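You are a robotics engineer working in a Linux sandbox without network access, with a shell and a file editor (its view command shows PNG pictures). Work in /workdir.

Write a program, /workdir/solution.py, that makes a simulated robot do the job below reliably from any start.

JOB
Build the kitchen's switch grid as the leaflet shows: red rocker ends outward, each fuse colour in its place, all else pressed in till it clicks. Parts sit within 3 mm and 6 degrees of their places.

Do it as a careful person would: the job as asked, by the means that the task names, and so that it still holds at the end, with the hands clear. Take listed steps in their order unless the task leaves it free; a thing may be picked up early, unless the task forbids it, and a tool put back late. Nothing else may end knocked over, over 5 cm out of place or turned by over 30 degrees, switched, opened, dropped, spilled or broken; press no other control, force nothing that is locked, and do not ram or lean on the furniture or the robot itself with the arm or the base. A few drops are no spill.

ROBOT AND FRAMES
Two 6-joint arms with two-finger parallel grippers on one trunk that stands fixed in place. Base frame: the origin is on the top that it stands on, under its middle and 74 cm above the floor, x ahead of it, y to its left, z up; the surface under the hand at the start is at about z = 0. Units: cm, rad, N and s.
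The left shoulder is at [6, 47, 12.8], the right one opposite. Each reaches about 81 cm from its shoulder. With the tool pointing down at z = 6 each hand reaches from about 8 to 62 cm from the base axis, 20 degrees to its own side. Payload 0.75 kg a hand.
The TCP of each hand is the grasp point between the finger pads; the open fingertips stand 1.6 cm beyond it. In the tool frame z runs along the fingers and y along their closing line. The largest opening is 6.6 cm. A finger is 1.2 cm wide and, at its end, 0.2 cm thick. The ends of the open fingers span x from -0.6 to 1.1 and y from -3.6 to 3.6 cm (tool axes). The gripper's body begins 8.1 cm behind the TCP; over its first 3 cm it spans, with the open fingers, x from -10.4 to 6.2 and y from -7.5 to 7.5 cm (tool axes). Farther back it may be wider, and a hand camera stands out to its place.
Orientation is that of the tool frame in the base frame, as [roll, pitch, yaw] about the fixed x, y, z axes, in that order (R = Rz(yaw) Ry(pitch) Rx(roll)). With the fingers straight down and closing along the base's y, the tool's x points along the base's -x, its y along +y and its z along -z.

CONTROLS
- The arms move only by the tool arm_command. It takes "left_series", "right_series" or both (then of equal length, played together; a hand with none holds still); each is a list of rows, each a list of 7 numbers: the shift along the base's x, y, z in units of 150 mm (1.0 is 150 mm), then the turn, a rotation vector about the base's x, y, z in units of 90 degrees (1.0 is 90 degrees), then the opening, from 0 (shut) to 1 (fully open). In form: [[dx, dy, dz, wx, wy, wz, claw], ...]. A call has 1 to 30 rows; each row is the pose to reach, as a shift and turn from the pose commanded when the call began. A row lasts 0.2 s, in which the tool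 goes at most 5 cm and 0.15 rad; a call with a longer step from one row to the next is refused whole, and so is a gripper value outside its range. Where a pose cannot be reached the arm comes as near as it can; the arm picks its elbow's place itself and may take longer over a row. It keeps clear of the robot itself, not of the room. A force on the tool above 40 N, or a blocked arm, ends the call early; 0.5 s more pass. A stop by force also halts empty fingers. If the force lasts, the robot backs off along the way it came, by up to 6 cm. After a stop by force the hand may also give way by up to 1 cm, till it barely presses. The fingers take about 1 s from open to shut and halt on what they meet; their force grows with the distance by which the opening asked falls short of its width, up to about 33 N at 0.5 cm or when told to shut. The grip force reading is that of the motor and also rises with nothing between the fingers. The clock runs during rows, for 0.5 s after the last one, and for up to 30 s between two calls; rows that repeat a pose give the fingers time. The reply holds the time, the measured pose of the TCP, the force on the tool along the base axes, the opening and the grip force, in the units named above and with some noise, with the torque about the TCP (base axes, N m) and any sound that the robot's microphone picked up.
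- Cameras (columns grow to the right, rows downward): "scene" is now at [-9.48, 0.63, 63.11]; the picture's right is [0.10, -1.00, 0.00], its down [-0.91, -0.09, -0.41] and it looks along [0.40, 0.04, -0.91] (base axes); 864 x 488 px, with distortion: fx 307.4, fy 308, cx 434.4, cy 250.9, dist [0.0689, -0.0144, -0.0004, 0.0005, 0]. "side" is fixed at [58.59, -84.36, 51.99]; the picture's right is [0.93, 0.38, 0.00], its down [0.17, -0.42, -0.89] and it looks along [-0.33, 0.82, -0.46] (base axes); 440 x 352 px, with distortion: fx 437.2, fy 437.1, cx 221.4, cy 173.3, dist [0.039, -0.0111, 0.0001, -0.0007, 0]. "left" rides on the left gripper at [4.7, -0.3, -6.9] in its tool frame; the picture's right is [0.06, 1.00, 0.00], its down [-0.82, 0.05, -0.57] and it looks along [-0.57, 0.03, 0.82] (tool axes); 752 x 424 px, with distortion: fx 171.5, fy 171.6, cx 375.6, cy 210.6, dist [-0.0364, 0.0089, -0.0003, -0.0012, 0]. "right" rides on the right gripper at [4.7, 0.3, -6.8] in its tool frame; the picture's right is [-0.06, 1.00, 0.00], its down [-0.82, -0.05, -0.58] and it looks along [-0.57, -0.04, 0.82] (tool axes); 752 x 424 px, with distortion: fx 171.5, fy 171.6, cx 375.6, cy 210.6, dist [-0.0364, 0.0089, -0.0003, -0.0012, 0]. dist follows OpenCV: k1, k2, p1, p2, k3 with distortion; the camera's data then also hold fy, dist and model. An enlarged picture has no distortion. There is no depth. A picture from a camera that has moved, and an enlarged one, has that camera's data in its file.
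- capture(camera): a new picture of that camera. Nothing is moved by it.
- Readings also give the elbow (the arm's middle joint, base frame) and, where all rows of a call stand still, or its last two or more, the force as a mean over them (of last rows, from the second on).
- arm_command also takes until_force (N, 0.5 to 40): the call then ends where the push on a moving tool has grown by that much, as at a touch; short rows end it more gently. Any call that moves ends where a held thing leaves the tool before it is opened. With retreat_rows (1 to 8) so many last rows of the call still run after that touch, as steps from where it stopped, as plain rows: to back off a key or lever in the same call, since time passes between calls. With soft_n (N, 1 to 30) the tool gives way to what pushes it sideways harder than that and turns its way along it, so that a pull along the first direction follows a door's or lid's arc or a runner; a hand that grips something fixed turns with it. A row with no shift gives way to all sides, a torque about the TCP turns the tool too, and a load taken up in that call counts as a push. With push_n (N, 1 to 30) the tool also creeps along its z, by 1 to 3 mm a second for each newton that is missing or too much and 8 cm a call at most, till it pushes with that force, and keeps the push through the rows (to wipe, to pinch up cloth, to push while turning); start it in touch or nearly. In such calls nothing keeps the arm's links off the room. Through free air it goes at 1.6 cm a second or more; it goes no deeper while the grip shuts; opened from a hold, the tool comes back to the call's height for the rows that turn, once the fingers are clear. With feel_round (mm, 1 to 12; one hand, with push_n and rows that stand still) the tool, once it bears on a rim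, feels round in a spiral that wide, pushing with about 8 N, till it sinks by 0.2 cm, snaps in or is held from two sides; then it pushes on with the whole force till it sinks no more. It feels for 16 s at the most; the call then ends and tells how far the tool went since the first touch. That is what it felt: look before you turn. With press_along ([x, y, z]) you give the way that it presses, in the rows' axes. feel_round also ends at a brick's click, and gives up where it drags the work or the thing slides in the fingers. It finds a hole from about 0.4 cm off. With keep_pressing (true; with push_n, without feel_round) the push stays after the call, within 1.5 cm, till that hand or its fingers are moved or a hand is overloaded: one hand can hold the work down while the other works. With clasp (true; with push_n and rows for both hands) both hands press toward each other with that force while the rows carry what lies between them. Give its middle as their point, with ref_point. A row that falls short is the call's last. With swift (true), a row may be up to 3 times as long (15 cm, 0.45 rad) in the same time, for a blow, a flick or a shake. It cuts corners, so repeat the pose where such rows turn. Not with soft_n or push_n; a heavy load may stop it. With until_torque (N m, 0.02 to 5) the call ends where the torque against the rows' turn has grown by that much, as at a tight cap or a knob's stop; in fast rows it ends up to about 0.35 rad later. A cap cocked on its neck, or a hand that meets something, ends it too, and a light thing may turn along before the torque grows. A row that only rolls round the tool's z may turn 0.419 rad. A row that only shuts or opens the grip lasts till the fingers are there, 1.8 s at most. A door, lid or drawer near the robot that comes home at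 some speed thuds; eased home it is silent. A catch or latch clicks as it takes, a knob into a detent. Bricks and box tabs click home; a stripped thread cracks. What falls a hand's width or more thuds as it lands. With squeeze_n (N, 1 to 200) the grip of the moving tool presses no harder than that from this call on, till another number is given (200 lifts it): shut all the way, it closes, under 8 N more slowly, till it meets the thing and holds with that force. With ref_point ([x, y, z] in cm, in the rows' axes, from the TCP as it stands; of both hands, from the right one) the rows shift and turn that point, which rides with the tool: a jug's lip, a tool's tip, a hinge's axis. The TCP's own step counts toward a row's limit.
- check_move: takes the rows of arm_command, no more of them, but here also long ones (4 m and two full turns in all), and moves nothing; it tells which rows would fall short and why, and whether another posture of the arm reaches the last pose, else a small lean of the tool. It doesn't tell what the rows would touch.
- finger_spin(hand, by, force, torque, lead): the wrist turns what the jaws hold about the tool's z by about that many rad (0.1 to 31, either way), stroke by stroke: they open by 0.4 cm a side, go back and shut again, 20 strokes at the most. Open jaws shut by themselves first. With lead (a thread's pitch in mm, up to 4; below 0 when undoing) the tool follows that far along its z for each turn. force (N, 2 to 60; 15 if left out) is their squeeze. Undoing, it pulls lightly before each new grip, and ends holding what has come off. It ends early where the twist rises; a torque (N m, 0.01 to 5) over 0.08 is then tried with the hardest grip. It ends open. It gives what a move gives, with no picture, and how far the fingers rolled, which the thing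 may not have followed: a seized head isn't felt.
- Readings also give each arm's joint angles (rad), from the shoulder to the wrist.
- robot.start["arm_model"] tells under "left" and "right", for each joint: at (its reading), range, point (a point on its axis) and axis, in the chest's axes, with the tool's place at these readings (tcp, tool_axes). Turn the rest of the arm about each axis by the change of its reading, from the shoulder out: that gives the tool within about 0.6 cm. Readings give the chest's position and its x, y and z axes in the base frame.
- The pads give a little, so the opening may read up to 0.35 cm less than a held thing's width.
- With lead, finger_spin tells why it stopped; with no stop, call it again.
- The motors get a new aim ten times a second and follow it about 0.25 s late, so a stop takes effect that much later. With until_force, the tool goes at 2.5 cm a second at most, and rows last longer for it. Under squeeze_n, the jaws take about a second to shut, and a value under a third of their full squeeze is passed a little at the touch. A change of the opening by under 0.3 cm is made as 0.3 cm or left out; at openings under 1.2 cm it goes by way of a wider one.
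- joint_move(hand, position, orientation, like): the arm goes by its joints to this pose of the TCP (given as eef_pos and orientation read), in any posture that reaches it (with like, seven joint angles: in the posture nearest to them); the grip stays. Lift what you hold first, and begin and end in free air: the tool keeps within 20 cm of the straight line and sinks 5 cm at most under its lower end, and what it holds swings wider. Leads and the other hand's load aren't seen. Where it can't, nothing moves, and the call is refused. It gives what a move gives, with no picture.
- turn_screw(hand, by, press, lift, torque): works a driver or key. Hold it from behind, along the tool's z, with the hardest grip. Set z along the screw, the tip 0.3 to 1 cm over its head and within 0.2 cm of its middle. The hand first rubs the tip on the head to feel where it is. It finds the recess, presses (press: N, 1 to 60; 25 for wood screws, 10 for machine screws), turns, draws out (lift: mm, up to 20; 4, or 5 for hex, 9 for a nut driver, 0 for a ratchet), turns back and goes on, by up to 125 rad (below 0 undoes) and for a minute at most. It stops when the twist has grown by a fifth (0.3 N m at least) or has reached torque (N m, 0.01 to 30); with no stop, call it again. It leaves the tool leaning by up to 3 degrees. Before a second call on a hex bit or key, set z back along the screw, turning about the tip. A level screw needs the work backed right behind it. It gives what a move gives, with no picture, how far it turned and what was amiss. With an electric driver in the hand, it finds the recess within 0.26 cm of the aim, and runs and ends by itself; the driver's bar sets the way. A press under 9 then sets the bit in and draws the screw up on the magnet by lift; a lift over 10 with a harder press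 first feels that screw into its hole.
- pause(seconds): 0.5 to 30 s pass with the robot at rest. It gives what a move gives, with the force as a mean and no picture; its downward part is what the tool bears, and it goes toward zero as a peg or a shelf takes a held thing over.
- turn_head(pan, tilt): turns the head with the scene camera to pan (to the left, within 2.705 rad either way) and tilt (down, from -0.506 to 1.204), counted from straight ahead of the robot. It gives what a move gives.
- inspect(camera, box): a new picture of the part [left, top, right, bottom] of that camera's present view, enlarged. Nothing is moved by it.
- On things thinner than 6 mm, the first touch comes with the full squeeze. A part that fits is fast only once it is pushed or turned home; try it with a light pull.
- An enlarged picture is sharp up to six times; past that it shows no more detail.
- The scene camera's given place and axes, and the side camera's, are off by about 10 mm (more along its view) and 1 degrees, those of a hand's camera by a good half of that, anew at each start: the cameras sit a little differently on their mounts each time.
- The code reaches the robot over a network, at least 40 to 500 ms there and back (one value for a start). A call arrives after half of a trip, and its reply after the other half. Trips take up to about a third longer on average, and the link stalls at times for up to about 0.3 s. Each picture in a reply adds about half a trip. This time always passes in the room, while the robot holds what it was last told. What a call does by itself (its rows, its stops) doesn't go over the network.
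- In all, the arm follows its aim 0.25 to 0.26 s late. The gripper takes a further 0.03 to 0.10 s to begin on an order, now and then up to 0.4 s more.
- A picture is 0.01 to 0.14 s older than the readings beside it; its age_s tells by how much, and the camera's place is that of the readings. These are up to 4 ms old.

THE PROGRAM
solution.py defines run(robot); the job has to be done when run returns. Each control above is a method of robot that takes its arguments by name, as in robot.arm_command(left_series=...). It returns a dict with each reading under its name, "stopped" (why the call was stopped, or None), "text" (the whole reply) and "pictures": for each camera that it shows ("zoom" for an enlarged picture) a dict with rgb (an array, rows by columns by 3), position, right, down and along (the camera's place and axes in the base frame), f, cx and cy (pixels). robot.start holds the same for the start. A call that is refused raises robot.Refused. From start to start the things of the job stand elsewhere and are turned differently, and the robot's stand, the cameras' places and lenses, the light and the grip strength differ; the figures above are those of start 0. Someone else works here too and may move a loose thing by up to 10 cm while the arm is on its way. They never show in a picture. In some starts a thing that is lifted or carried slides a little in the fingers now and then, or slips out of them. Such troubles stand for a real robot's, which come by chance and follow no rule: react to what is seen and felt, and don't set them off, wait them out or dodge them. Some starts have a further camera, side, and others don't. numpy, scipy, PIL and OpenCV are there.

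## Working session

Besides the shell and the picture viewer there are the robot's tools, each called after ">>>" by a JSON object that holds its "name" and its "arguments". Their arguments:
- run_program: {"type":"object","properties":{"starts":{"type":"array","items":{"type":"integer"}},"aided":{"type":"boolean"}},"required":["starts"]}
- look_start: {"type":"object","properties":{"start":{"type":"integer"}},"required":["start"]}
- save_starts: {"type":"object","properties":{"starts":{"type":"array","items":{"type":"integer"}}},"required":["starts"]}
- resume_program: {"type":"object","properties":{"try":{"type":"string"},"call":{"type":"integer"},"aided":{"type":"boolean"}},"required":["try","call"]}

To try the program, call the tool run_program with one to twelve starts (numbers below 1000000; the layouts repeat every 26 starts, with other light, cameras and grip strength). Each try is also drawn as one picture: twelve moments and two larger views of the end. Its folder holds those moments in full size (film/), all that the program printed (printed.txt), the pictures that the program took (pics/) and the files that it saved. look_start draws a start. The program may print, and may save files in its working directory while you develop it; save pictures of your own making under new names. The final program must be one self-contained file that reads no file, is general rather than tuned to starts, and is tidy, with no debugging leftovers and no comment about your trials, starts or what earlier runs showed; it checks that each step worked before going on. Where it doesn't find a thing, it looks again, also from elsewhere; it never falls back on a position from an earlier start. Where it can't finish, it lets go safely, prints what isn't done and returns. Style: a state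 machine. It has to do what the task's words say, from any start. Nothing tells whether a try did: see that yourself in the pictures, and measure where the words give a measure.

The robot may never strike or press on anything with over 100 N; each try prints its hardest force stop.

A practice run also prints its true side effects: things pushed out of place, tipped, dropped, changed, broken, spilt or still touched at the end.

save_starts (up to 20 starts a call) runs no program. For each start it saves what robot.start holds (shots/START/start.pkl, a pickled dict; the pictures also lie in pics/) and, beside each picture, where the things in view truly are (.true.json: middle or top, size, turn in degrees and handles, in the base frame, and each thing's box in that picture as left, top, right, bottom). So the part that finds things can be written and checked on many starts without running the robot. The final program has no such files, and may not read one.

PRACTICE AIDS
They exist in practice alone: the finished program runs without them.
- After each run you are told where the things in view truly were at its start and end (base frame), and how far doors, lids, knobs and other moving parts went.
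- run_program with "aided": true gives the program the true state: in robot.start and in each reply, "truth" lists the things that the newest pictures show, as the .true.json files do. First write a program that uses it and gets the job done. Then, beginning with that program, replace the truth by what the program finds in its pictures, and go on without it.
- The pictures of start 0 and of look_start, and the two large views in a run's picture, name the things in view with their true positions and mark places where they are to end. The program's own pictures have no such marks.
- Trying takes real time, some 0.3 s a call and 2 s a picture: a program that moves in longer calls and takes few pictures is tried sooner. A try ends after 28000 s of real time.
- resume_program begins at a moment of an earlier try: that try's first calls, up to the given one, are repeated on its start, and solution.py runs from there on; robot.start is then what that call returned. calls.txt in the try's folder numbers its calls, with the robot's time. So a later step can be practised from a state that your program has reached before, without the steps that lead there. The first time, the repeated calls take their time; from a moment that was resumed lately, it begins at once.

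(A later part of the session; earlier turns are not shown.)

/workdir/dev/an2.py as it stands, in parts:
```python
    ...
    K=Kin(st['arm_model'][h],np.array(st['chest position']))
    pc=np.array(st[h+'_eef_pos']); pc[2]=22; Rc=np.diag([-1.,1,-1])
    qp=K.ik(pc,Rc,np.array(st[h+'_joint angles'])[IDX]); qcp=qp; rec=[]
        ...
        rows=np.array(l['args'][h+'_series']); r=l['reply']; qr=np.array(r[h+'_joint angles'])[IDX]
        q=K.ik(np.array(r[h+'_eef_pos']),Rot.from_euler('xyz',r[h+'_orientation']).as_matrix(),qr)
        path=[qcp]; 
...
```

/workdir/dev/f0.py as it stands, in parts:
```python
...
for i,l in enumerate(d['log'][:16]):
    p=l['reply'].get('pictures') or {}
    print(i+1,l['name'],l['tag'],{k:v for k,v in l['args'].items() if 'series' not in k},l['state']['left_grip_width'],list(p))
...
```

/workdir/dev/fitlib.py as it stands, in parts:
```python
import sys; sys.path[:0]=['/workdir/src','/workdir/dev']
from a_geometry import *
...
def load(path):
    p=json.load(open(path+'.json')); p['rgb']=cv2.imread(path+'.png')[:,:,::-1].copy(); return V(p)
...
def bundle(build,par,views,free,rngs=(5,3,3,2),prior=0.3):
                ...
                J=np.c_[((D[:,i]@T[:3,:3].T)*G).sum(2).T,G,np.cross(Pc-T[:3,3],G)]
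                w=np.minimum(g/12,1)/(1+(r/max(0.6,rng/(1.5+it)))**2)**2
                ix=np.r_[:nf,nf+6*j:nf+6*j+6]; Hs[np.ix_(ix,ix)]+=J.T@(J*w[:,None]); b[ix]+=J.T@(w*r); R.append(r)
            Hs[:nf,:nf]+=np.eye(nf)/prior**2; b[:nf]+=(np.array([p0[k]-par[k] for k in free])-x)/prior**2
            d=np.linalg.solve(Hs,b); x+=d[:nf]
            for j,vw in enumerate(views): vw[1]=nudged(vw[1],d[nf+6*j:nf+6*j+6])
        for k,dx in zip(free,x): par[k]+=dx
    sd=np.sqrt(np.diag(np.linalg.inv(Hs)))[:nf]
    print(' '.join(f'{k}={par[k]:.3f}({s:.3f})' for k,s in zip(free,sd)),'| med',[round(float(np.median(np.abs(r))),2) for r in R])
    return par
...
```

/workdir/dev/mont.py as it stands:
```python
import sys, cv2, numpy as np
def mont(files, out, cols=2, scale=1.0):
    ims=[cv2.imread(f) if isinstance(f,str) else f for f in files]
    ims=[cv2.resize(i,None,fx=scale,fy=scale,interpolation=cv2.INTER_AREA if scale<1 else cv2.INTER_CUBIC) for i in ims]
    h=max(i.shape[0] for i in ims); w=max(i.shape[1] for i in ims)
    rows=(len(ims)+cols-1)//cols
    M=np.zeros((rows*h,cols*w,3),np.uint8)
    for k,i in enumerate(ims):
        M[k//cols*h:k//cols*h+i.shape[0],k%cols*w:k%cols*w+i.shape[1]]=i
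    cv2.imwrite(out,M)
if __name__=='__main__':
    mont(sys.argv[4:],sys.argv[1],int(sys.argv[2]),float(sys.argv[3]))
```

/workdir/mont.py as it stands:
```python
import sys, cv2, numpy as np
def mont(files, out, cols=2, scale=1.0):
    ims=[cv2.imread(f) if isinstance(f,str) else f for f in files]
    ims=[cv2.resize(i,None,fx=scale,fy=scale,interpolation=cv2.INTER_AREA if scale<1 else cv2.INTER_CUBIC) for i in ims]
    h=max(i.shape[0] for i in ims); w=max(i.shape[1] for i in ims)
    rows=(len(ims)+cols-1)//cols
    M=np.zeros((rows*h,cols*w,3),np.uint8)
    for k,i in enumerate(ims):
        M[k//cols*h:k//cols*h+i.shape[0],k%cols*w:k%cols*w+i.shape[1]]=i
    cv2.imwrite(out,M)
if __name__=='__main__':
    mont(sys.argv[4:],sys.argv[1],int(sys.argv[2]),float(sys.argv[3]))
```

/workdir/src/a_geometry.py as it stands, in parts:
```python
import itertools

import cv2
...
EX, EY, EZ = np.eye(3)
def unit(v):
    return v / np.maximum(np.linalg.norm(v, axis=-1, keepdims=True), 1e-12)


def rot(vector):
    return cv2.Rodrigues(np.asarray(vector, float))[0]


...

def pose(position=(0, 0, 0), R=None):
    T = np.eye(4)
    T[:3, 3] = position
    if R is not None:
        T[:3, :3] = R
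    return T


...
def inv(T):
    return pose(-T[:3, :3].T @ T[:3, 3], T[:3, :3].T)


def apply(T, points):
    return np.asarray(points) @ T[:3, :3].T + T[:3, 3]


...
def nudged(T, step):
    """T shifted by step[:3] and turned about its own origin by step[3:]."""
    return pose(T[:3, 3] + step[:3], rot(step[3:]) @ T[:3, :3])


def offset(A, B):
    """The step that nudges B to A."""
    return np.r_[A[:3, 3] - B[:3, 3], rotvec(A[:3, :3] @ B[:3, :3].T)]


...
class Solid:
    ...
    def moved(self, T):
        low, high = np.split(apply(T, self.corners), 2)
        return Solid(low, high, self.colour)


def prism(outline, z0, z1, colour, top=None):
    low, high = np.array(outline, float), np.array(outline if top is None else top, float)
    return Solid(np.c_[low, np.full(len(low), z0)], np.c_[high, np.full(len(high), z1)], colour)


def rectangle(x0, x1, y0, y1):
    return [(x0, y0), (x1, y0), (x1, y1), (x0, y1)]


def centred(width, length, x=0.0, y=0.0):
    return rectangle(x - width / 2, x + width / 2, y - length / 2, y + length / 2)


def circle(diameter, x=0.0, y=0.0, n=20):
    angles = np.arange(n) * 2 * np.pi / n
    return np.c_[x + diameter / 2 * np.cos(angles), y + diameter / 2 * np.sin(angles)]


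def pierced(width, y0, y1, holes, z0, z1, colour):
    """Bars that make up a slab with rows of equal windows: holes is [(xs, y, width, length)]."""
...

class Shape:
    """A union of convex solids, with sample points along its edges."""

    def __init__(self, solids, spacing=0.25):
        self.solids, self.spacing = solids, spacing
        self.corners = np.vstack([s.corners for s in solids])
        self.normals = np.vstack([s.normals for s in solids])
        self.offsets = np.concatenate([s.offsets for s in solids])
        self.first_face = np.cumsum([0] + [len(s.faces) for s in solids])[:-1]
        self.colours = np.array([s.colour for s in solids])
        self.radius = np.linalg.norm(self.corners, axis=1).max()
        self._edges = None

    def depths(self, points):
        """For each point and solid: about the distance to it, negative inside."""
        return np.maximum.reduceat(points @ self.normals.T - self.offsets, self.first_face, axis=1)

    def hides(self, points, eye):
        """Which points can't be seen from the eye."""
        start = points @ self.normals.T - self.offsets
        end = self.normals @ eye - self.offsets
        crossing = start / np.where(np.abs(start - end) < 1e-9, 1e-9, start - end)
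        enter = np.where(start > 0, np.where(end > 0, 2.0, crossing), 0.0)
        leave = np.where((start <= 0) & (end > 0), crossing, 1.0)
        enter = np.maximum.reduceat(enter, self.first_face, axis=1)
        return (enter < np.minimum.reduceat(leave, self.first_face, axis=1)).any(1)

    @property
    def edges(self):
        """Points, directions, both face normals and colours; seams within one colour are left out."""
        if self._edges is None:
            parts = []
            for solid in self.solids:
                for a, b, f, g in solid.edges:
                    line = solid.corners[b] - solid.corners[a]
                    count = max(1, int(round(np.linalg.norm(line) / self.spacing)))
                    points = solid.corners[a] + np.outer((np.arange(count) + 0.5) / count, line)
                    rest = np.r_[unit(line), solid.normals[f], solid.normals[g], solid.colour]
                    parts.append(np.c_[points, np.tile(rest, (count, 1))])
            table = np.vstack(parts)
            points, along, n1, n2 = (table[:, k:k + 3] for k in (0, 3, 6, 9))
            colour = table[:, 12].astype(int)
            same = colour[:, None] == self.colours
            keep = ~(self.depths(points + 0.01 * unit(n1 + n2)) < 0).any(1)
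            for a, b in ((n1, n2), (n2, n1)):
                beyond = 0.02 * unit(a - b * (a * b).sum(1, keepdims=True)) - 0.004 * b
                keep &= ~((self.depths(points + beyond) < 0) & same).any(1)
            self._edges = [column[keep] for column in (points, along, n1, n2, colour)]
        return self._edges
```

View /workdir/v/a.png

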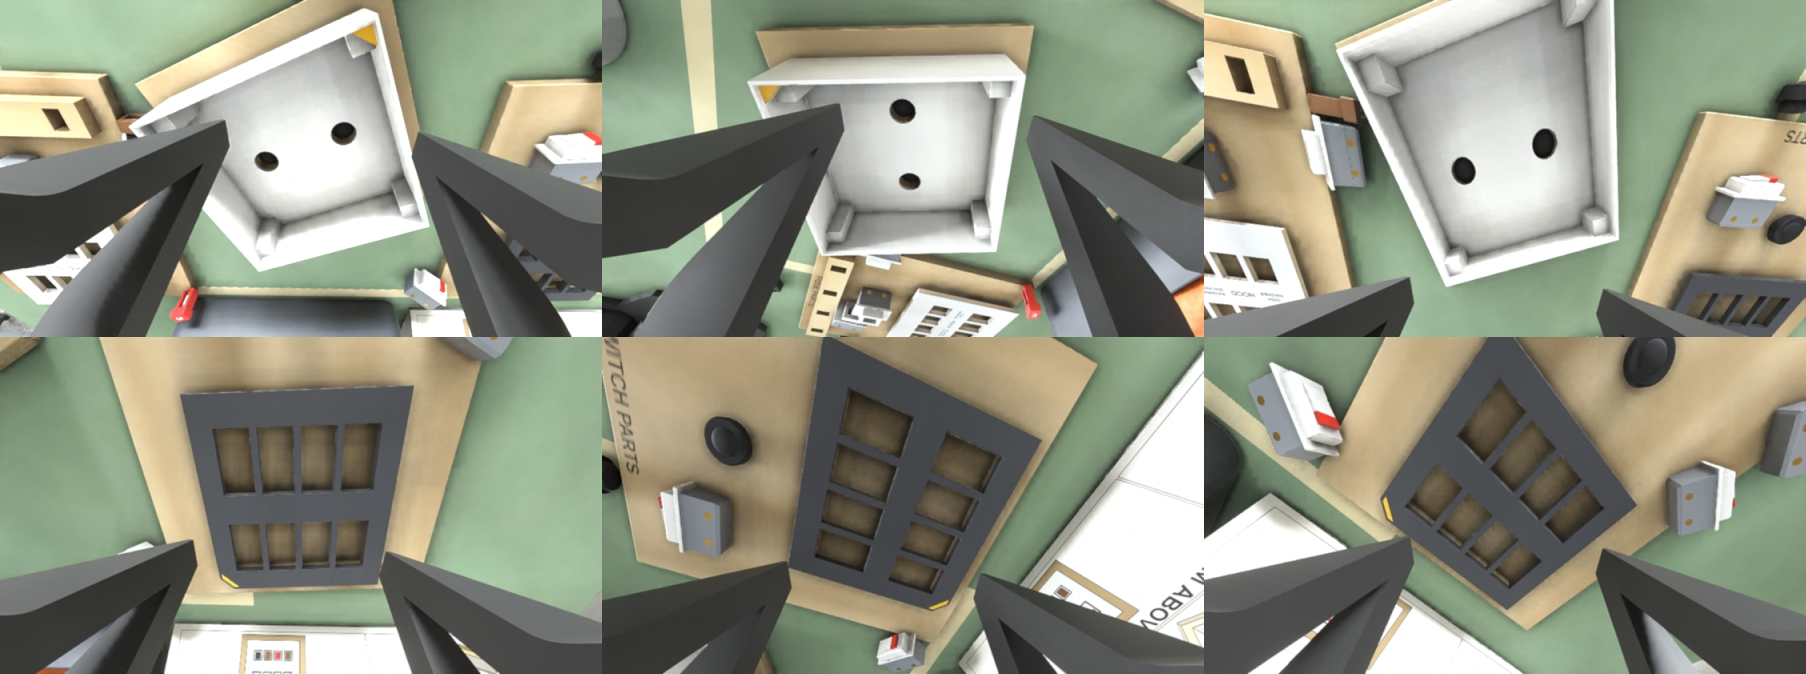

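```bash
cd /workdir; python - <<'E'
import re
s=open('src/a_geometry.py').read()
i=s.index('class Shape:')
s=s[:i]+'''class Shape:
    """A union of convex solids, with sample points along its edges."""

    def __init__(self, solids, spacing=0.25):
        self.solids, self.spacing = solids, spacing
        self.corners = np.vstack([s.corners for s in solids])
        self.normals = np.vstack([s.normals for s in solids]).astype(np.float32)
        self.offsets = np.concatenate([s.offsets for s in solids]).astype(np.float32)
        self.first_face = np.cumsum([0] + [len(s.faces) for s in solids])[:-1]
        self.colours = np.array([s.colour for s in solids])
        self.solid_of = np.repeat(np.arange(len(solids)), [len(s.faces) for s in solids])
        self.low, self.high = self.corners.min(0), self.corners.max(0)
        self.middle = (self.low + self.high) / 2
        self.radius = np.linalg.norm(self.corners - self.middle, axis=1).max()

    def depths(self, points):
        """For each solid and point: about the distance between them, negative inside."""
        return np.maximum.reduceat(self.normals @ points.T.astype(np.float32) - self.offsets[:, None], self.first_face)

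    def cast(self, eye, rays):
        """Where rays from the eye meet the shape: the length (inf for a miss) and the face."""
        room = (self.offsets - self.normals @ eye.astype(np.float32))[:, None]
        rate = self.normals @ rays.T.astype(np.float32) + np.float32(1e-12)
        cross = room / rate
        enter = np.where(rate < 0, cross, -np.inf)
        first = np.maximum.reduceat(enter, self.first_face)
        last = np.minimum.reduceat(np.where(rate < 0, np.inf, cross), self.first_face)
        first[(first > last) | (first < 0)] = np.inf
        return first.min(0), np.where(self.solid_of[:, None] == first.argmin(0), enter, -np.inf).argmax(0)

    @functools.cached_property
    def edges(self):
        """Points, directions and both face normals; seams within one colour are left out."""
        rows = []
        for solid in self.solids:
            for a, b, f, g in solid.edges:
                line = solid.corners[b] - solid.corners[a]
                count = int(np.linalg.norm(line) / self.spacing + 0.7)
                points = solid.corners[a] + np.outer((np.arange(count) + 0.5) / max(count, 1), line)
                rest = np.r_[unit(line), solid.normals[f], solid.normals[g], solid.colour]
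                rows.append(np.c_[points, np.tile(rest, (count, 1))])
        table = np.vstack(rows)
        points, along, n1, n2 = (table[:, k:k + 3] for k in (0, 3, 6, 9))
        same = self.colours[:, None] == table[:, 12]
        keep = ~(self.depths(points + 0.01 * unit(n1 + n2)) < 0).any(0)
        for a, b in ((n1, n2), (n2, n1)):
            beyond = 0.02 * unit(a - b * (a * b).sum(1, keepdims=True)) - 0.004 * b
            keep &= ~((self.depths(points + beyond) < 0) & same).any(0)
        return [column[keep] for column in (points, along, n1, n2)]
'''
s=s.replace('import itertools\n','import functools\nimport itertools\n')
s=s.replace("def circle(diameter, x=0.0, y=0.0, n=20):","def circle(diameter, x=0.0, y=0.0, n=24):")
open('src/a_geometry.py','w').write(s)
E
cat > src/b_things.py <<'E'


# ---------------------------------------------------------------- the things of the job (cm)

MAT, WOOD, WHITE, GREY, SILVER, SLATE, BLACK, RED, BROWN, GOLD, HOLE, METAL, FINGER, UNKNOWN = range(14)

COLUMNS = (-4.2, -1.4, 1.4, 4.2)     # x of the four ways in the housing's frame; the key corner is at +x, +y
ROW = 3.1                            # y of the switch row; the fuse row lies opposite
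HOLES = (-3.4, 3.4)
FLOOR, FRAME_TOP, RIM = 1.9, 6.3, 6.7
BEZEL_TOP = 1.18                     # over the underside of a module's flange
BOARD_TOP = 1.2


def housing_shape():
    inside = 14.1
    solids = [prism(centred(18, 18), 0, 1.6, WOOD), prism(centred(inside, inside), 1.6, FLOOR, WHITE)]
    solids += pierced(14.6, -7.3, 7.3, [([0], 0, inside, inside)], 1.6, RIM, WHITE)
    solids += [prism(centred(1.4, 1.4, x, y), FLOOR, 5.5, WHITE) for x in (-6.35, 6.35) for y in (-6.35, 6.35)]
    solids += [prism(circle(1.96, x), FLOOR - 0.01, FLOOR + 0.005, HOLE) for x in HOLES]
    solids.append(prism([(7.05, 5.95), (7.05, 7.05), (5.95, 7.05)], 5.5, 6.3, GOLD))
    return Shape(solids, 0.4)


def frame_shape():
    solids = pierced(13.9, -6.95, 6.95, [(COLUMNS, y, 2.3, 4.1) for y in (-ROW, ROW)], -0.8, 0, SLATE)
    solids[-1] = prism([(-6.95, 5.15), (6.95, 5.15), (6.95, 5.9), (5.9, 6.95), (-6.95, 6.95)], -0.8, 0, SLATE)
    return Shape(solids, 0.4)


def plate_shape():
    windows = [(COLUMNS, -ROW, 2.24, 2.7), (COLUMNS, ROW, 2.24, 3.52)]
    return Shape(pierced(14.8, -7.4, 7.4, windows, -0.55, 0, SILVER), 0.4)


def module_solids():
    solids = [prism(centred(1.9, 3.7), -2.4, -2.17, GREY, centred(2.2, 4.0)), prism(centred(2.2, 4.0), -2.17, 0, GREY),
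              prism(centred(2.5, 4.6), 0, 0.25, WHITE)]
    for side, y in itertools.product((-1, 1), (-1.01, 1.01)):
        place = pose((1.1 * side, y, -1.725), rot(EY * side * np.pi / 2))
        solids.append(prism(circle(0.52, n=8), 0, 0.01, GOLD).moved(place))
    return solids


def switch_shape():
    rocker = pose((0, 0, 1.407), rot(EX * 0.126))
    ends = [prism(rectangle(-0.75, 0.75, a, b), -0.4, 0, colour).moved(rocker)
            for a, b, colour in ((-1.135, 0.416, WHITE), (0.416, 1.135, RED))]
    return Shape(module_solids() + [prism(centred(2.1, 3.4), 0.25, BEZEL_TOP, WHITE)] + ends, 0.2)


def holder_shape():
    bezel = pierced(2.1, -1.275, 1.275, [([0], 0, 1.15, 1.7)], 0.25, BEZEL_TOP, WHITE)
    return Shape(module_solids() + bezel + [prism(centred(1.15, 1.7), 0.25, 0.5, HOLE)], 0.2)


def carrier_shape(colour):
    sideways = pose(R=np.array([EY, EZ, EX]).T)
    stem = [bar.moved(sideways) for bar in pierced(1.6, -2.45, 0, [([0], -1.2, 0.8, 2.15)], -0.525, 0.525, colour)]
    return Shape(stem + [prism(centred(0.65, 1.2), -2.7, -2.45, colour, centred(1.05, 1.6)),
                         prism(centred(1.4, 2.0), 0, 0.9, colour), prism(circle(0.5, n=6), -2.2, -0.2, METAL)], 0.15)


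def grommet_shape():
    return Shape([prism(circle(1.5), -0.6, -0.35, BLACK, circle(1.9)), prism(circle(1.9), -0.35, 0, BLACK),
                  prism(circle(2.6), 0, 0.8, BLACK), prism(circle(2.6), 0.8, 0.9, BLACK, circle(2.4))], 0.3)


def finger_solids(opening, tip=(-0.6, 0.6, 0.0, 0.2), root=(-2.6, 2.6, 0.4, 2.3)):
    """Two wedges in the tool's frame; each end is given as its span in x and its span outward in y."""
    solids = []
    for side in (-1, 1):
        ends = [rectangle(x0, x1, *sorted(side * (opening / 2 + y) for y in (y0, y1))) for x0, x1, y0, y1 in (root, tip)]
        solids.append(prism(ends[0], -4.0, 1.6, FINGER, ends[1]))
    return solids
E
cat > src/c_vision.py <<'E'


# ---------------------------------------------------------------- pictures

# For each colour, as logarithms: red and blue against green, their spreads, darkest, lightest and usual brightness
# against the mat.
PALETTE = np.array([
    (-0.16, -0.18, 0.045, 0.05, -1.2, 0.3, 0.0),    # MAT
    (0.13, -0.25, 0.055, 0.075, -1.0, 0.45, 0.0),   # WOOD
    (0.0, -0.01, 0.035, 0.05, -0.15, 1.0, 0.45),    # WHITE
    (-0.02, 0.04, 0.045, 0.06, -0.85, 0.2, -0.1),   # GREY
    (0.0, 0.0, 0.035, 0.05, -0.5, 0.6, 0.25),       # SILVER
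    (-0.01, 0.03, 0.05, 0.08, -2.0, -0.45, -0.7),   # SLATE
    (0.0, 0.0, 0.07, 0.09, -3.0, -0.7, -1.1),       # BLACK
    (1.15, -0.1, 0.3, 0.15, -2.0, -0.3, -0.8),      # RED
    (0.42, -0.35, 0.11, 0.14, -1.5, -0.1, -0.5),    # BROWN
    (0.25, -0.85, 0.13, 0.3, -0.9, 0.4, 0.0),       # GOLD
    (0.05, -0.08, 0.15, 0.2, -3.0, -0.2, -1.0),     # HOLE
    (0.03, -0.03, 0.12, 0.12, -1.0, 0.7, 0.0),      # METAL
    (0.0, 0.0, 0.05, 0.06, -3.0, -0.3, -0.9),       # FINGER
    (0.0, 0.0, 9.0, 9.0, -9.0, 9.0, 0.0),           # UNKNOWN
], np.float32)
NEUTRAL_OVER_MAT = np.array([0.165, 0.0, 0.19])


def colour_cast(rgb):
    """The factors that make white neutral, found from the green mat; None where too little of it shows."""
    logs = np.log(cv2.GaussianBlur(rgb, (0, 0), 1.5)[::2, ::2].reshape(-1, 3) + 4.0)
    tones = logs - logs[:, 1:2]
    mat = (tones[:, 0] + tones[:, 2] < -0.25) & (tones[:, 0] < 0.04) & (logs[:, 1] > 3.9) & (logs[:, 1] < 5.2)
    return np.exp(-np.median(tones[mat], 0) - NEUTRAL_OVER_MAT) if mat.mean() > 0.02 else None


def likeness(tones, colour):
    """How well tones (brightness, red, blue in the last axis) go with a colour or an array of colours: 0 to 1."""
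    red, blue, red_spread, blue_spread, darkest, lightest, _ = np.moveaxis(PALETTE[colour], -1, 0)
    light = tones[..., 0]
    outside = np.maximum(np.maximum(darkest - light, light - lightest), 0) / np.float32(0.15)
    miss = ((tones[..., 1] - red) / red_spread) ** 2 + ((tones[..., 2] - blue) / blue_spread) ** 2 + outside ** 2
    return 1 / (1 + (miss / 4) ** 2)


class View:
    """An undistorted picture, its colours set against the mat's, and the pose of its camera."""

    def __init__(self, picture, T, cast):
        self.T, self.f, self.centre = T, picture['f'], np.array([picture['cx'], picture['cy']])
        self.rgb = picture['rgb']
        self.size = np.array(self.rgb.shape[1::-1])
        smooth = cv2.GaussianBlur(self.rgb.astype(np.float32), (0, 0), 0.8)
        balanced = smooth * cast.astype(np.float32)
        burnt = np.clip((smooth.max(2, keepdims=True) - 235) / 15, 0, 1) * (smooth.min(2, keepdims=True) > 205)
        balanced += burnt * (balanced[..., 1:2] - balanced)
        sample = self.tones(balanced[::6, ::6] / 130).reshape(-1, 3) * (0, 1, 1)
        ground = np.maximum(likeness(sample, MAT), likeness(sample, WOOD)) > 0.7
        green = balanced[::6, ::6, 1].ravel()
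        brightness = np.percentile(green[ground], 65) if ground.mean() > 0.05 else 130.0
        self.image = balanced / np.float32(np.clip(brightness, 70, 200))

    @staticmethod
    def tones(colours):
        logs = np.log(colours + np.float32(0.05))
        green = logs[..., 1]
        return np.stack([green - np.float32(0.05), logs[..., 0] - green, logs[..., 2] - green], -1)

    def pixels(self, points):
        seen = apply(inv(self.T), points)
        return self.f * seen[..., :2] / np.maximum(seen[..., 2:], 0.5) + self.centre

    def rays(self, pixels):
        flat = (np.asarray(pixels) - self.centre) / self.f
        return unit(np.concatenate([flat, np.ones_like(flat[..., :1])], -1) @ self.T[:3, :3].T)

    def shows(self, pixels, margin=3):
        return ((pixels > margin) & (pixels < self.size - 1 - margin)).all(-1)

    def colours(self, pixels):
        """The colours at a two-dimensional array of pixels."""
        return cv2.remap(self.image, pixels.astype(np.float32), None, cv2.INTER_LINEAR, borderMode=cv2.BORDER_REPLICATE)


def trace(placed, eye, rays):
    """What rays meet among (shape, pose) pairs: length, colour, face normal and the pair's index (-1 for none)."""
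    length, colour = np.full(len(rays), np.inf), np.full(len(rays), UNKNOWN)
    normal, index = np.tile(EZ, (len(rays), 1)), np.full(len(rays), -1)
    for k, (shape, T) in enumerate(placed):
        towards = apply(T, shape.middle) - eye
        near = np.flatnonzero(towards @ towards - np.maximum(rays @ towards, 0) ** 2 < shape.radius ** 2)
        if len(near):
            reach, face = shape.cast(apply(inv(T), eye), rays[near] @ T[:3, :3])
            first = reach < length[near]
            near, face = near[first], face[first]
            length[near], colour[near] = reach[first], shape.colours[shape.solid_of[face]]
            normal[near], index[near] = shape.normals[face] @ T[:3, :3].T, k
    return length, colour, normal, index


class Outline:
    """The edges of some shapes that a view should show, with the colours to be expected on both sides."""

    def __init__(self, view, placed, others=(), most=900):
        eye = view.T[:3, 3]
        rows = []
        for shape, T in placed:
            points, along, n1, n2 = shape.edges
            sight = apply(inv(T), eye) - points
            front1, front2 = (sight * n1).sum(1) > 0, (sight * n2).sum(1) > 0
            keep = (front1 != front2) | (front1 & ((n1 * n2).sum(1) < 0.85))
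            rows.append(np.c_[apply(T, points[keep]), along[keep] @ T[:3, :3].T])
        rows = np.vstack(rows)
        rows = rows[view.shows(view.pixels(rows[:, :3]), 5) & ((rows[:, :3] - eye) @ view.T[:3, 2] > 1)]
        if len(rows) > most:
            rows = rows[np.linspace(0, len(rows) - 1, most).astype(int)]
        points, along = rows[:, :3], rows[:, 3:]
        pixels, across = self.project(view, points, along)
        rays = view.rays(np.vstack([pixels - 1.8 * across, pixels, pixels + 1.8 * across]))
        length, colour, normal, _ = (np.array(np.split(a, 3)) for a in trace([*placed, *others], eye, rays))
        distance = np.linalg.norm(points - eye, axis=1)
        light = PALETTE[colour, 6] + 0.35 * (normal[..., 2] - 1)
        light += np.where((colour == UNKNOWN) & (colour[::-1] == GREY), np.nan, 0)
        bent = (normal[0] * normal[2]).sum(1) < 0.85
        distinct = (colour[0] != colour[2]) | bent | (np.abs(np.minimum(length[0], 1e4) - np.minimum(length[2], 1e4)) > 0.5)
        keep = (length[1] > distance - 0.12) & (length.min(0) > distance - 1.0) & distinct
        self.points, self.along, self.sides = points[keep], along[keep], colour[::2, keep]
        self.step = np.nan_to_num(light[2] - light[0])[keep]

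    @staticmethod
    def project(view, points, along):
        pixels = view.pixels(points)
        tangent = unit(view.pixels(points + 0.01 * along) - pixels)
        return pixels, tangent[:, ::-1] * (-1, 1)

    def search(self, view, motion, reach):
        """For each edge point after the motion: the best pixel within reach across the edge, and its worth."""
        pixels, across = self.project(view, apply(motion, self.points), self.along @ motion[:3, :3].T)
        steps = np.arange(-reach - 2, reach + 3)
        line = pixels[:, None] + steps[:, None] * across[:, None]
        aside = across[:, None, ::-1] * (-1.2, 1.2)
        colours = (view.colours(line) + view.colours(line + aside) + view.colours(line - aside)) / 3
        tones = view.tones(colours)
        before, after = tones[:, :-4], tones[:, 4:]
        left, right = self.sides[0][:, None], self.sides[1][:, None]
        fitting = (0.12 + 0.88 * likeness(before, left)) * (0.12 + 0.88 * likeness(after, right))
        fitting *= 1 - 0.6 * np.where(left == UNKNOWN, likeness(before, right), (right == UNKNOWN) * likeness(after, left))
        fitting *= np.where((after[..., 0] - before[..., 0]) * self.step[:, None] * (np.abs(self.step[:, None]) > 0.2) < 0, 0.25, 1)
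        slope = np.linalg.norm(colours[:, 2:] - colours[:, :-2], axis=2)
        peak = (slope[:, 1:-1] >= slope[:, :-2]) & (slope[:, 1:-1] > slope[:, 2:])
        contrast = slope[:, 1:-1] / (colours[:, 2:-2, 1] + 0.3)
        worth = peak * fitting * contrast ** 2 / (contrast ** 2 + 0.06 ** 2)
        best = (worth * np.exp(-(steps[2:-2] / (1.3 * reach)) ** 2)).argmax(1)
        rows = np.arange(len(best))
        a, b, c = (slope[rows, best + k] for k in range(3))
        shift = steps[2:-2][best] + np.clip(0.5 * (a - c) / np.minimum(a - 2 * b + c, -1e-6), -1, 1)
        return pixels + shift[:, None] * across, across, worth[rows, best]


class Fit:
    """Shapes moved as one body till their edges lie on those of a view.

    T is the body's pose, information its weight as a nudge, and support the share of edges that were found.
    spread is what is known beforehand: six standard deviations or a 6 x 6 information matrix."""

    def __init__(self, view, placed, T, others=(), reaches=(10, 6, 3, 2), spread=(2, 2, 2, 0.3, 0.3, 0.3), most=900):
        prior = np.diag(1 / np.square(spread)) if np.ndim(spread) == 1 else spread
        self.T, self.information, self.support, self.count = T, np.zeros((6, 6)), 0.0, 0
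        eye, (right, down, ahead) = view.T[:3, 3], view.T[:3, :3].T
        for stage, reach in enumerate(reaches):
            if stage % 2 == 0:
                drawn = self.T
                outline = Outline(view, [(shape, drawn @ inv(T) @ own) for shape, own in placed], others, most)
                if len(outline.points) < 8:
                    self.support = 0.0
                    return
            found, across, worth = outline.search(view, self.T @ inv(drawn), reach)
            sideways = across @ np.array([right, down])
            planes = sideways - ((found - view.centre) / view.f * across).sum(1)[:, None] * ahead
            for tolerance in np.maximum(reach / np.array([1.2, 2.0, 3.0]), 0.7):
                points = apply(self.T @ inv(drawn), outline.points)
                gradient = planes * (view.f / np.maximum((points - eye) @ ahead, 0.5))[:, None]
                miss = -(gradient * (points - eye)).sum(1)
                J = np.c_[gradient, np.cross(points - self.T[:3, 3], gradient)]
                weight = worth / (1 + (miss / tolerance) ** 2) ** 2 / max(1.0, tolerance) ** 2 / 4
                self.information = J.T @ (J * weight[:, None])
                pull = J.T @ (weight * miss) + prior @ offset(T, self.T)
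                self.T = nudged(self.T, np.linalg.solve(self.information + prior, pull))
        self.count = len(worth)
        self.support = float((worth * np.exp(-0.5 * miss ** 2)).mean())
E
cat > dev/lib.py <<'E'
"""loads src/*.py into one namespace for experiments"""
import glob,sys,os,json,pickle,time
sys.path.insert(0,'/workdir/dev')
for _f in sorted(glob.glob('/workdir/src/*.py')):
    exec(compile(open(_f).read(),_f,'exec'),globals())
from mont import mont
def campose(p): return pose(p['position'],Rotation.from_matrix(np.array([p['right'],p['down'],p['along']]).T).as_matrix())
def toolpose(s,h): return pose(s[h+'_eef_pos'],Rotation.from_euler('xyz',s[h+'_orientation']).as_matrix())
def views(run,tags=None):
    d=pickle.load(open(f'/workdir/runs/{run}/log.pkl','rb')); out=[]
    cast={c:colour_cast(p['rgb']) for c,p in d['start']['pictures'].items()}
    for i,l in enumerate(d['log']):
        if l['name']=='inspect' and (tags is None or l['tag'] in tags):
            p=l['reply']['pictures']['zoom']; c=l['args']['camera']; v=View(p,campose(p),cast[c]); v.cam=c; v.tag=l['tag']; v.state=l['state']; v.n=i; v.read=v.T.copy(); out.append(v)
    return d['start'],out
def truth(n):
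    out={}
    for f in glob.glob(f'/workdir/shots/{n}/pics/*.true.json'):
        for t in json.load(open(f))['things']: out[(t['name'],*t['centre'])]=t
    return list(out.values())
def draw(v,placed,others=(),scale=1,crop=None,im=None,col=(255,0,255)):
    if im is None: im=cv2.resize(v.rgb[:,:,::-1],None,fx=scale,fy=scale,interpolation=cv2.INTER_CUBIC)
    if not placed: return im
    uv=(v.pixels(Outline(v,placed,others,5000).points)+0.5)*scale-0.5
    for u in uv: cv2.circle(im,tuple((u*16).astype(int).tolist()),10,col,-1,cv2.LINE_AA,4)
    if crop and len(uv): im=cv2.getRectSubPix(im,crop,tuple(((uv.min(0)+uv.max(0))/2).tolist()))
    return im
def bundle(build,par,vs,free,reaches=(5,3,3,2),prior=0.3):
    """vs: list of [view,T,extra]; build(par,extra)->Shape.  Views sharing the same list object for T share the pose."""
    par=dict(par); p0=dict(par); nf=len(free)
    keys=[]; [keys.append(id(x[1])) for x in vs if id(x[1]) not in keys]
    for reach in reaches:
        M=[]
        for v,Tb,ex in vs:
            T=Tb[0]; S=build(par,ex); o=Outline(v,[(S,T)],(),3000); found,across,worth=o.search(v,np.eye(4),reach); P=apply(inv(T),o.points)
            raw=lambda Sh: np.array([[s.corners[a],s.corners[b]] for s in Sh.solids for a,b,_,_ in s.edges])
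            E=raw(S); L=E[:,1]-E[:,0]; t=(((P[:,None]-E[None,:,0])*L).sum(2)/(L*L).sum(1).clip(1e-9)).clip(0,1)
            e=np.linalg.norm(E[None,:,0]+t[...,None]*L-P[:,None],axis=2).argmin(1); t=t[np.arange(len(P)),e][:,None]; D=[]
            for k in free:
                q=dict(par); q[k]+=1e-3; dE=(raw(build(q,ex))-E)/1e-3; D.append(dE[e,0]*(1-t)+dE[e,1]*t)
            planes=across@v.T[:3,:2].T-((found-v.centre)/v.f*across).sum(1)[:,None]*v.T[:3,2]
            M.append((P,np.array(D).reshape(nf,len(P),3),planes,worth))
        x=np.zeros(nf)
        for it in range(4):
            H=np.eye(nf+6*len(keys))*1e-3; b=np.zeros(len(H)); R=[]; done=set()
            for (v,Tb,ex),(P,D,planes,worth) in zip(vs,M):
                T=Tb[0]; j=keys.index(id(Tb)); W=apply(T,P+np.tensordot(x,D,1)); eye=v.T[:3,3]
                G=planes*(v.f/((W-eye)@v.T[:3,2]))[:,None]; r=-(G*(W-eye)).sum(1)
                J=np.c_[((D@T[:3,:3].T)*G).sum(2).T,G,np.cross(W-T[:3,3],G)]
                w=worth/(1+(r/max(0.6,reach/(1.2+it)))**2)**2
                ix=np.r_[:nf,nf+6*j:nf+6*j+6]; H[np.ix_(ix,ix)]+=J.T@(J*w[:,None]); b[ix]+=J.T@(w*r); R.append(float((worth*np.exp(-r*r/2)).mean()))
                if len(Tb)>1 and j not in done:
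                    done.add(j); s=slice(nf+6*j,nf+6*j+6); I=np.diag(1/np.square(Tb[2])); H[s,s]+=I; b[s]+=I@offset(Tb[1],T)
            H[:nf,:nf]+=np.eye(nf)/prior**2; b[:nf]+=(np.array([p0[k]-par[k] for k in free])-x)/prior**2
            d=np.linalg.solve(H,b); x+=d[:nf]; done=set()
            for v,Tb,ex in vs:
                j=keys.index(id(Tb))
                if j not in done: Tb[0]=nudged(Tb[0],d[nf+6*j:nf+6*j+6]); done.add(j)
        for k,dx in zip(free,x): par[k]+=dx
    sd=np.sqrt(np.diag(np.linalg.inv(H)))[:nf]
    print(' '.join(f'{k}={par[k]:.3f}({s:.3f})' for k,s in zip(free,sd)),'| sup',np.round(R,2)[:24])
    return par
np.set_printoptions(precision=3,suppress=True,linewidth=200)
E
cat > dev/f1.py <<'E'
from lib import *
def build(p,w): return Shape(finger_solids(w,(p['a'],p['b'],p['c'],p['d']),(p['A'],p['B'],p['C'],p['D'])),0.1)
par=dict(a=-0.6,b=0.6,c=0.0,d=0.12,A=-2.6,B=2.6,C=0.4,D=2.3)
vs=[];B=[]
for run,tags in [('005_start0',['fing1','fing0.6','fing0.3'])]+[(f'007_start{n}',[t]) for n in (7,8,10,13) for t in ('cal_left','cal_right')]:
    st,V=views(run,tags); V=V[:3]; box=None
    for v in V:
        v.T=inv(toolpose(v.state,v.cam))@v.T; w=v.state[v.cam+'_grip_width']
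        if box is None:
            S=build(par,w); g=np.random.default_rng(0)
            f=max((Fit(v,[(S,T)],T,reaches=(30,20,12,8,5,3),spread=(1,1,1,.01,.01,.01)) for T in [pose(g.normal(size=3)*0.3) for _ in range(12)]),key=lambda f:f.support)
            box=[f.T,np.eye(4),(.3,.3,.3,.01,.01,.01)]; B.append(box)
        vs.append([v,box,w])
par=bundle(build,par,vs,['d','A','B','C','D','c'],(20,14,10,8,6,4,3,2,2,2))
par=bundle(build,par,vs,['a','d','A','B','C','D','c'],(3,2,2,2,2,2))
for b in B: print(offset(b[0],np.eye(4)))
mont([draw(v,[(build(par,w),b[0])]) for v,b,w in [vs[0],vs[2],vs[3],vs[6]]],'/workdir/v/a.png',2,1)
E
cd dev; time python f1.py
```

```text
d=0.201(0.011) A=-2.221(0.035) B=1.728(0.021) C=0.604(0.008) D=2.789(0.021) c=0.012(0.005) | sup [0.46 0.45 0.48 0.35 0.16 0.13 0.58 0.1  0.29 0.54 0.41 0.09 0.2  0.83 0.1  0.36 0.33 0.1  0.14 0.14 0.08 0.52 0.38 0.08]
a=-0.440(0.010) d=0.176(0.010) A=-2.427(0.036) B=1.692(0.021) C=0.616(0.007) D=2.814(0.019) c=-0.012(0.004) | sup [0.5  0.49 0.48 0.37 0.15 0.15 0.63 0.1  0.33 0.56 0.43 0.1  0.21 0.84 0.1  0.36 0.34 0.09 0.09 0.07 0.07 0.56 0.39 0.08]
[ 0.427 -0.119 -0.259 -0.008 -0.    -0.006]
[ 0.165 -0.029  0.372  0.016  0.003 -0.027]
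[ 1.158  0.253 -1.17   0.006  0.014 -0.001]
[ 0.479 -1.089 -0.278 -0.006  0.01   0.011]
[-0.597  0.069 -0.07  -0.008 -0.004  0.   ]
[ 0.606 -0.332  0.035  0.006 -0.008 -0.007]
[ 0.425 -0.322  0.533  0.    -0.032  0.005]
[ 0.608  0.128 -0.214 -0.008  0.005 -0.002]
[ 0.772 -0.028  0.522  0.019  0.019 -0.003]
real	0m12.673s
user	0m11.764s
sys	0m0.853s
```

View /workdir/v/a.png

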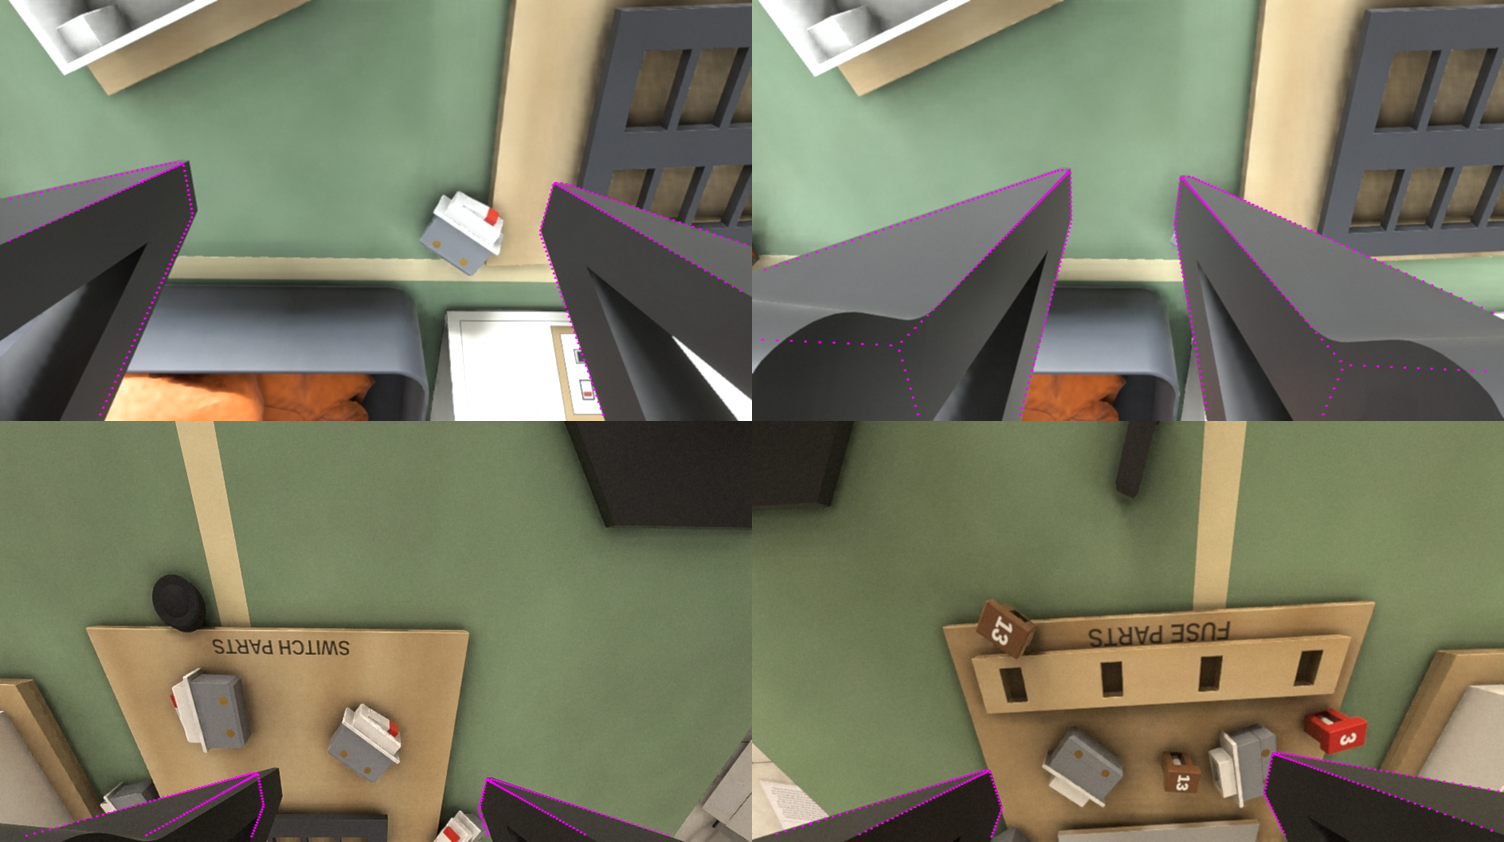

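```bash
cd /workdir/dev; cat > f2.py <<'E'
from lib import *
for n in (7,8):
    st,V=views(f'007_start{n}',['cal_left','cal_right'])
    M={h:inv(toolpose(st,h))@campose(st['pictures'][h]) for h in ('left','right')}
    for v in V[::3]: print(n,v.cam,offset(v.T@inv(M[v.cam]),toolpose(v.state,v.cam))*[10,10,10,1e3,1e3,1e3])
    print(M['left'])
E
python f2.py
```

```text
7 left [ 0.043 -0.353 -0.443  0.299 -1.298  1.114]
7 right [ 0.901  1.178 -0.281  1.015 -1.459  3.432]
7 left [-0.398  0.291  0.141  0.176 -0.468 -2.956]
7 right [-0.435 -0.555 -0.438  1.367 -1.46  -1.898]
7 left [-0.265 -0.442 -0.133 -1.225  0.554  0.866]
7 right [ 0.493  0.756 -0.136 -1.192 -1.535  1.88 ]
7 left [ 0.077  0.434 -0.102  1.534 -2.491  1.15 ]
7 right [-0.288  0.059 -0.542 -2.267  0.514  2.187]
7 left [-0.816  0.637 -0.048  0.119 -1.005  0.422]
7 left [-0.136  0.005 -0.111 -2.462 -3.281  2.044]
7 left [-0.084 -0.053  0.095  1.188 -3.012  1.044]
7 right [ 0.473  1.342 -0.345  0.872  0.628  0.01 ]
7 right [-0.098  0.203 -0.12  -0.725  0.879 -0.351]
7 right [-0.584 -0.127 -0.265 -0.258  2.886  0.917]
[[ 0.06  -0.817 -0.574  4.714]
 [ 0.998  0.049  0.034 -0.265]
 [-0.    -0.575  0.818 -6.82 ]
 [ 0.     0.     0.     1.   ]]
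8 left [ 0.405 -0.533 -0.689 -1.427 -0.652  1.483]
8 right [-0.12  -0.24  -0.196  1.081  2.565  4.354]
8 left [ 0.466 -0.709 -0.145 -2.5    2.447 -1.835]
8 right [ 0.539 -0.115  0.125 -2.019 -0.419 -1.038]
8 left [ 0.503 -0.252 -0.194 -2.03   2.796 -4.037]
8 right [-0.495 -0.032  0.322  2.749 -0.997  2.433]
8 left [ 0.424  0.639 -0.053  3.256 -4.862 -1.147]
8 right [-0.08  -1.346  0.357 -2.521  1.059  2.165]
8 left [-0.829  0.205 -0.622 -0.716  0.428  2.496]
8 left [ 0.413 -0.882 -0.165 -1.332 -0.445  2.531]
8 left [-0.11  -0.124  0.059 -1.453 -2.483  2.135]
8 right [-0.316  0.456  0.08   1.352  1.288 -0.265]
8 right [-0.55   0.003 -0.161 -0.477  0.601 -0.355]
8 right [-0.527 -0.11  -0.112  1.276  3.169 -1.052]
[[ 0.059 -0.818 -0.573  4.695]
 [ 0.998  0.049  0.034 -0.31 ]
 [ 0.    -0.574  0.819 -6.841]
 [ 0.     0.     0.     1.   ]]
```

```bash
cd /workdir/dev; sed -i "s/v.T=inv(toolpose(v.state,v.cam))@v.T;/v.T=inv(toolpose(st,v.cam))@campose(st['pictures'][v.cam]);/; s/^par=dict.*/par=dict(a=-0.6,b=0.6,c=0.0,d=0.18,A=-2.5,B=1.7,C=0.6,D=2.8)/; s/for _ in range(12)/for _ in range(40)/; s/reaches=(30,20,12,8,5,3)/reaches=(16,12,8,5,3,2)/" f1.py; time python f1.py
```

```text
d=0.163(0.008) A=-1.880(0.038) B=1.664(0.020) C=0.599(0.007) D=2.805(0.015) c=-0.004(0.003) | sup [0.53 0.57 0.56 0.59 0.48 0.23 0.63 0.66 0.34 0.58 0.54 0.28 0.71 0.85 0.57 0.42 0.41 0.25 0.62 0.68 0.39 0.6  0.53 0.35]
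a=-0.407(0.006) d=0.157(0.008) A=-2.489(0.034) B=1.666(0.020) C=0.603(0.007) D=2.808(0.017) c=-0.009(0.004) | sup [0.68 0.67 0.6  0.61 0.52 0.27 0.67 0.69 0.38 0.61 0.57 0.33 0.73 0.86 0.57 0.44 0.44 0.29 0.65 0.73 0.41 0.64 0.57 0.41]
[ 0.398 -0.056 -0.105 -0.008 -0.005  0.003]
[-0.1    0.313  1.239 -0.001  0.007 -0.013]
[ 1.226  0.224 -1.235  0.006  0.01   0.   ]
[ 0.523 -1.055 -0.299 -0.003  0.008  0.013]
[-0.627  0.071 -0.051 -0.003 -0.008  0.004]
[ 0.702 -0.299 -0.116  0.002 -0.013 -0.007]
[ 0.213 -0.364  0.393  0.002  0.002  0.013]
[ 0.665  0.189 -0.251 -0.011  0.005 -0.003]
[ 0.784 -0.043  0.638  0.     0.006  0.004]
real	0m13.:00s
user	0m13.574s
sys	0m0.565s
```

```bash
cd /workdir/dev; sed -i "s/for v,b,w in \[vs\[0\],vs\[2\],vs\[3\],vs\[6\]\]\]/for v,b,w in [vs[5],vs[8],vs[15],vs[13]]]/; s/draw(v,\[(build(par,w),b\[0\])\])/draw(v,[(build(par,w),b[0])],scale=1.5)[400:,150:1000]/" f1.py; python f1.py >/dev/null
```

```text
(no output)
```

View /workdir/v/a.png

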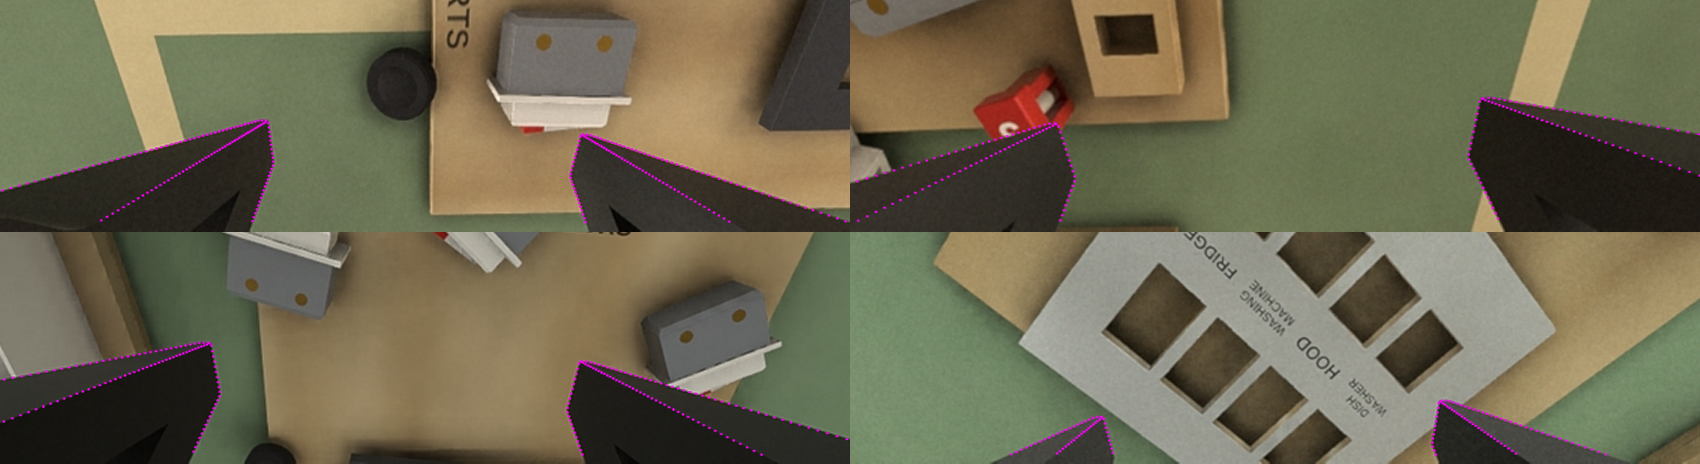

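```bash
cd /workdir/dev; cat > b0.py <<'E'
from lib import *
st,V=views('006_start4')
print([(v.tag,v.f) for v in V])
st,V=views('007_start8',['survey'])
ims=[]
for v,(y0,y1) in zip(V,((42,10),(-10,-42))):
    xs=np.arange(52,14,-0.05); ys=np.arange(y0,y1,-0.05); X,Y=np.meshgrid(xs,ys,indexing='ij')
    im=cv2.remap(v.rgb[:,:,::-1].copy(),v.pixels(np.stack([X,Y,0*X+1.2],-1)).astype(np.float32),None,cv2.INTER_LINEAR)
    ims.append(im)
for t in truth(8):
    if 'frame' in t['name'] or 'housing' in t['name']: print(t)
mont(ims,'/workdir/v/a.png',2,1)
E
python b0.py
```

```text
[('survey', 805.0), ('survey', 1155.1), ('survey', 1155.1), ('survey', 1705.0), ('survey', 1913.5)]
{'name': 'switch housing', 'centre': [29.7, 4.7, 3.4], 'size': [18.0, 18.0, 6.7], 'yaw': -1.0, 'tilt': 0, 'foot_top_z': [0.0, 6.7], 'box': [228, 30, 369, 169]}
{'name': 'grid frame', 'centre': [35.5, 29.5, 2.5], 'size': [13.9, 13.9, 0.8], 'yaw': -90.0, 'tilt': 0, 'foot_top_z': [2.1, 2.9], 'box': [406, 112, 503, 196]}
```

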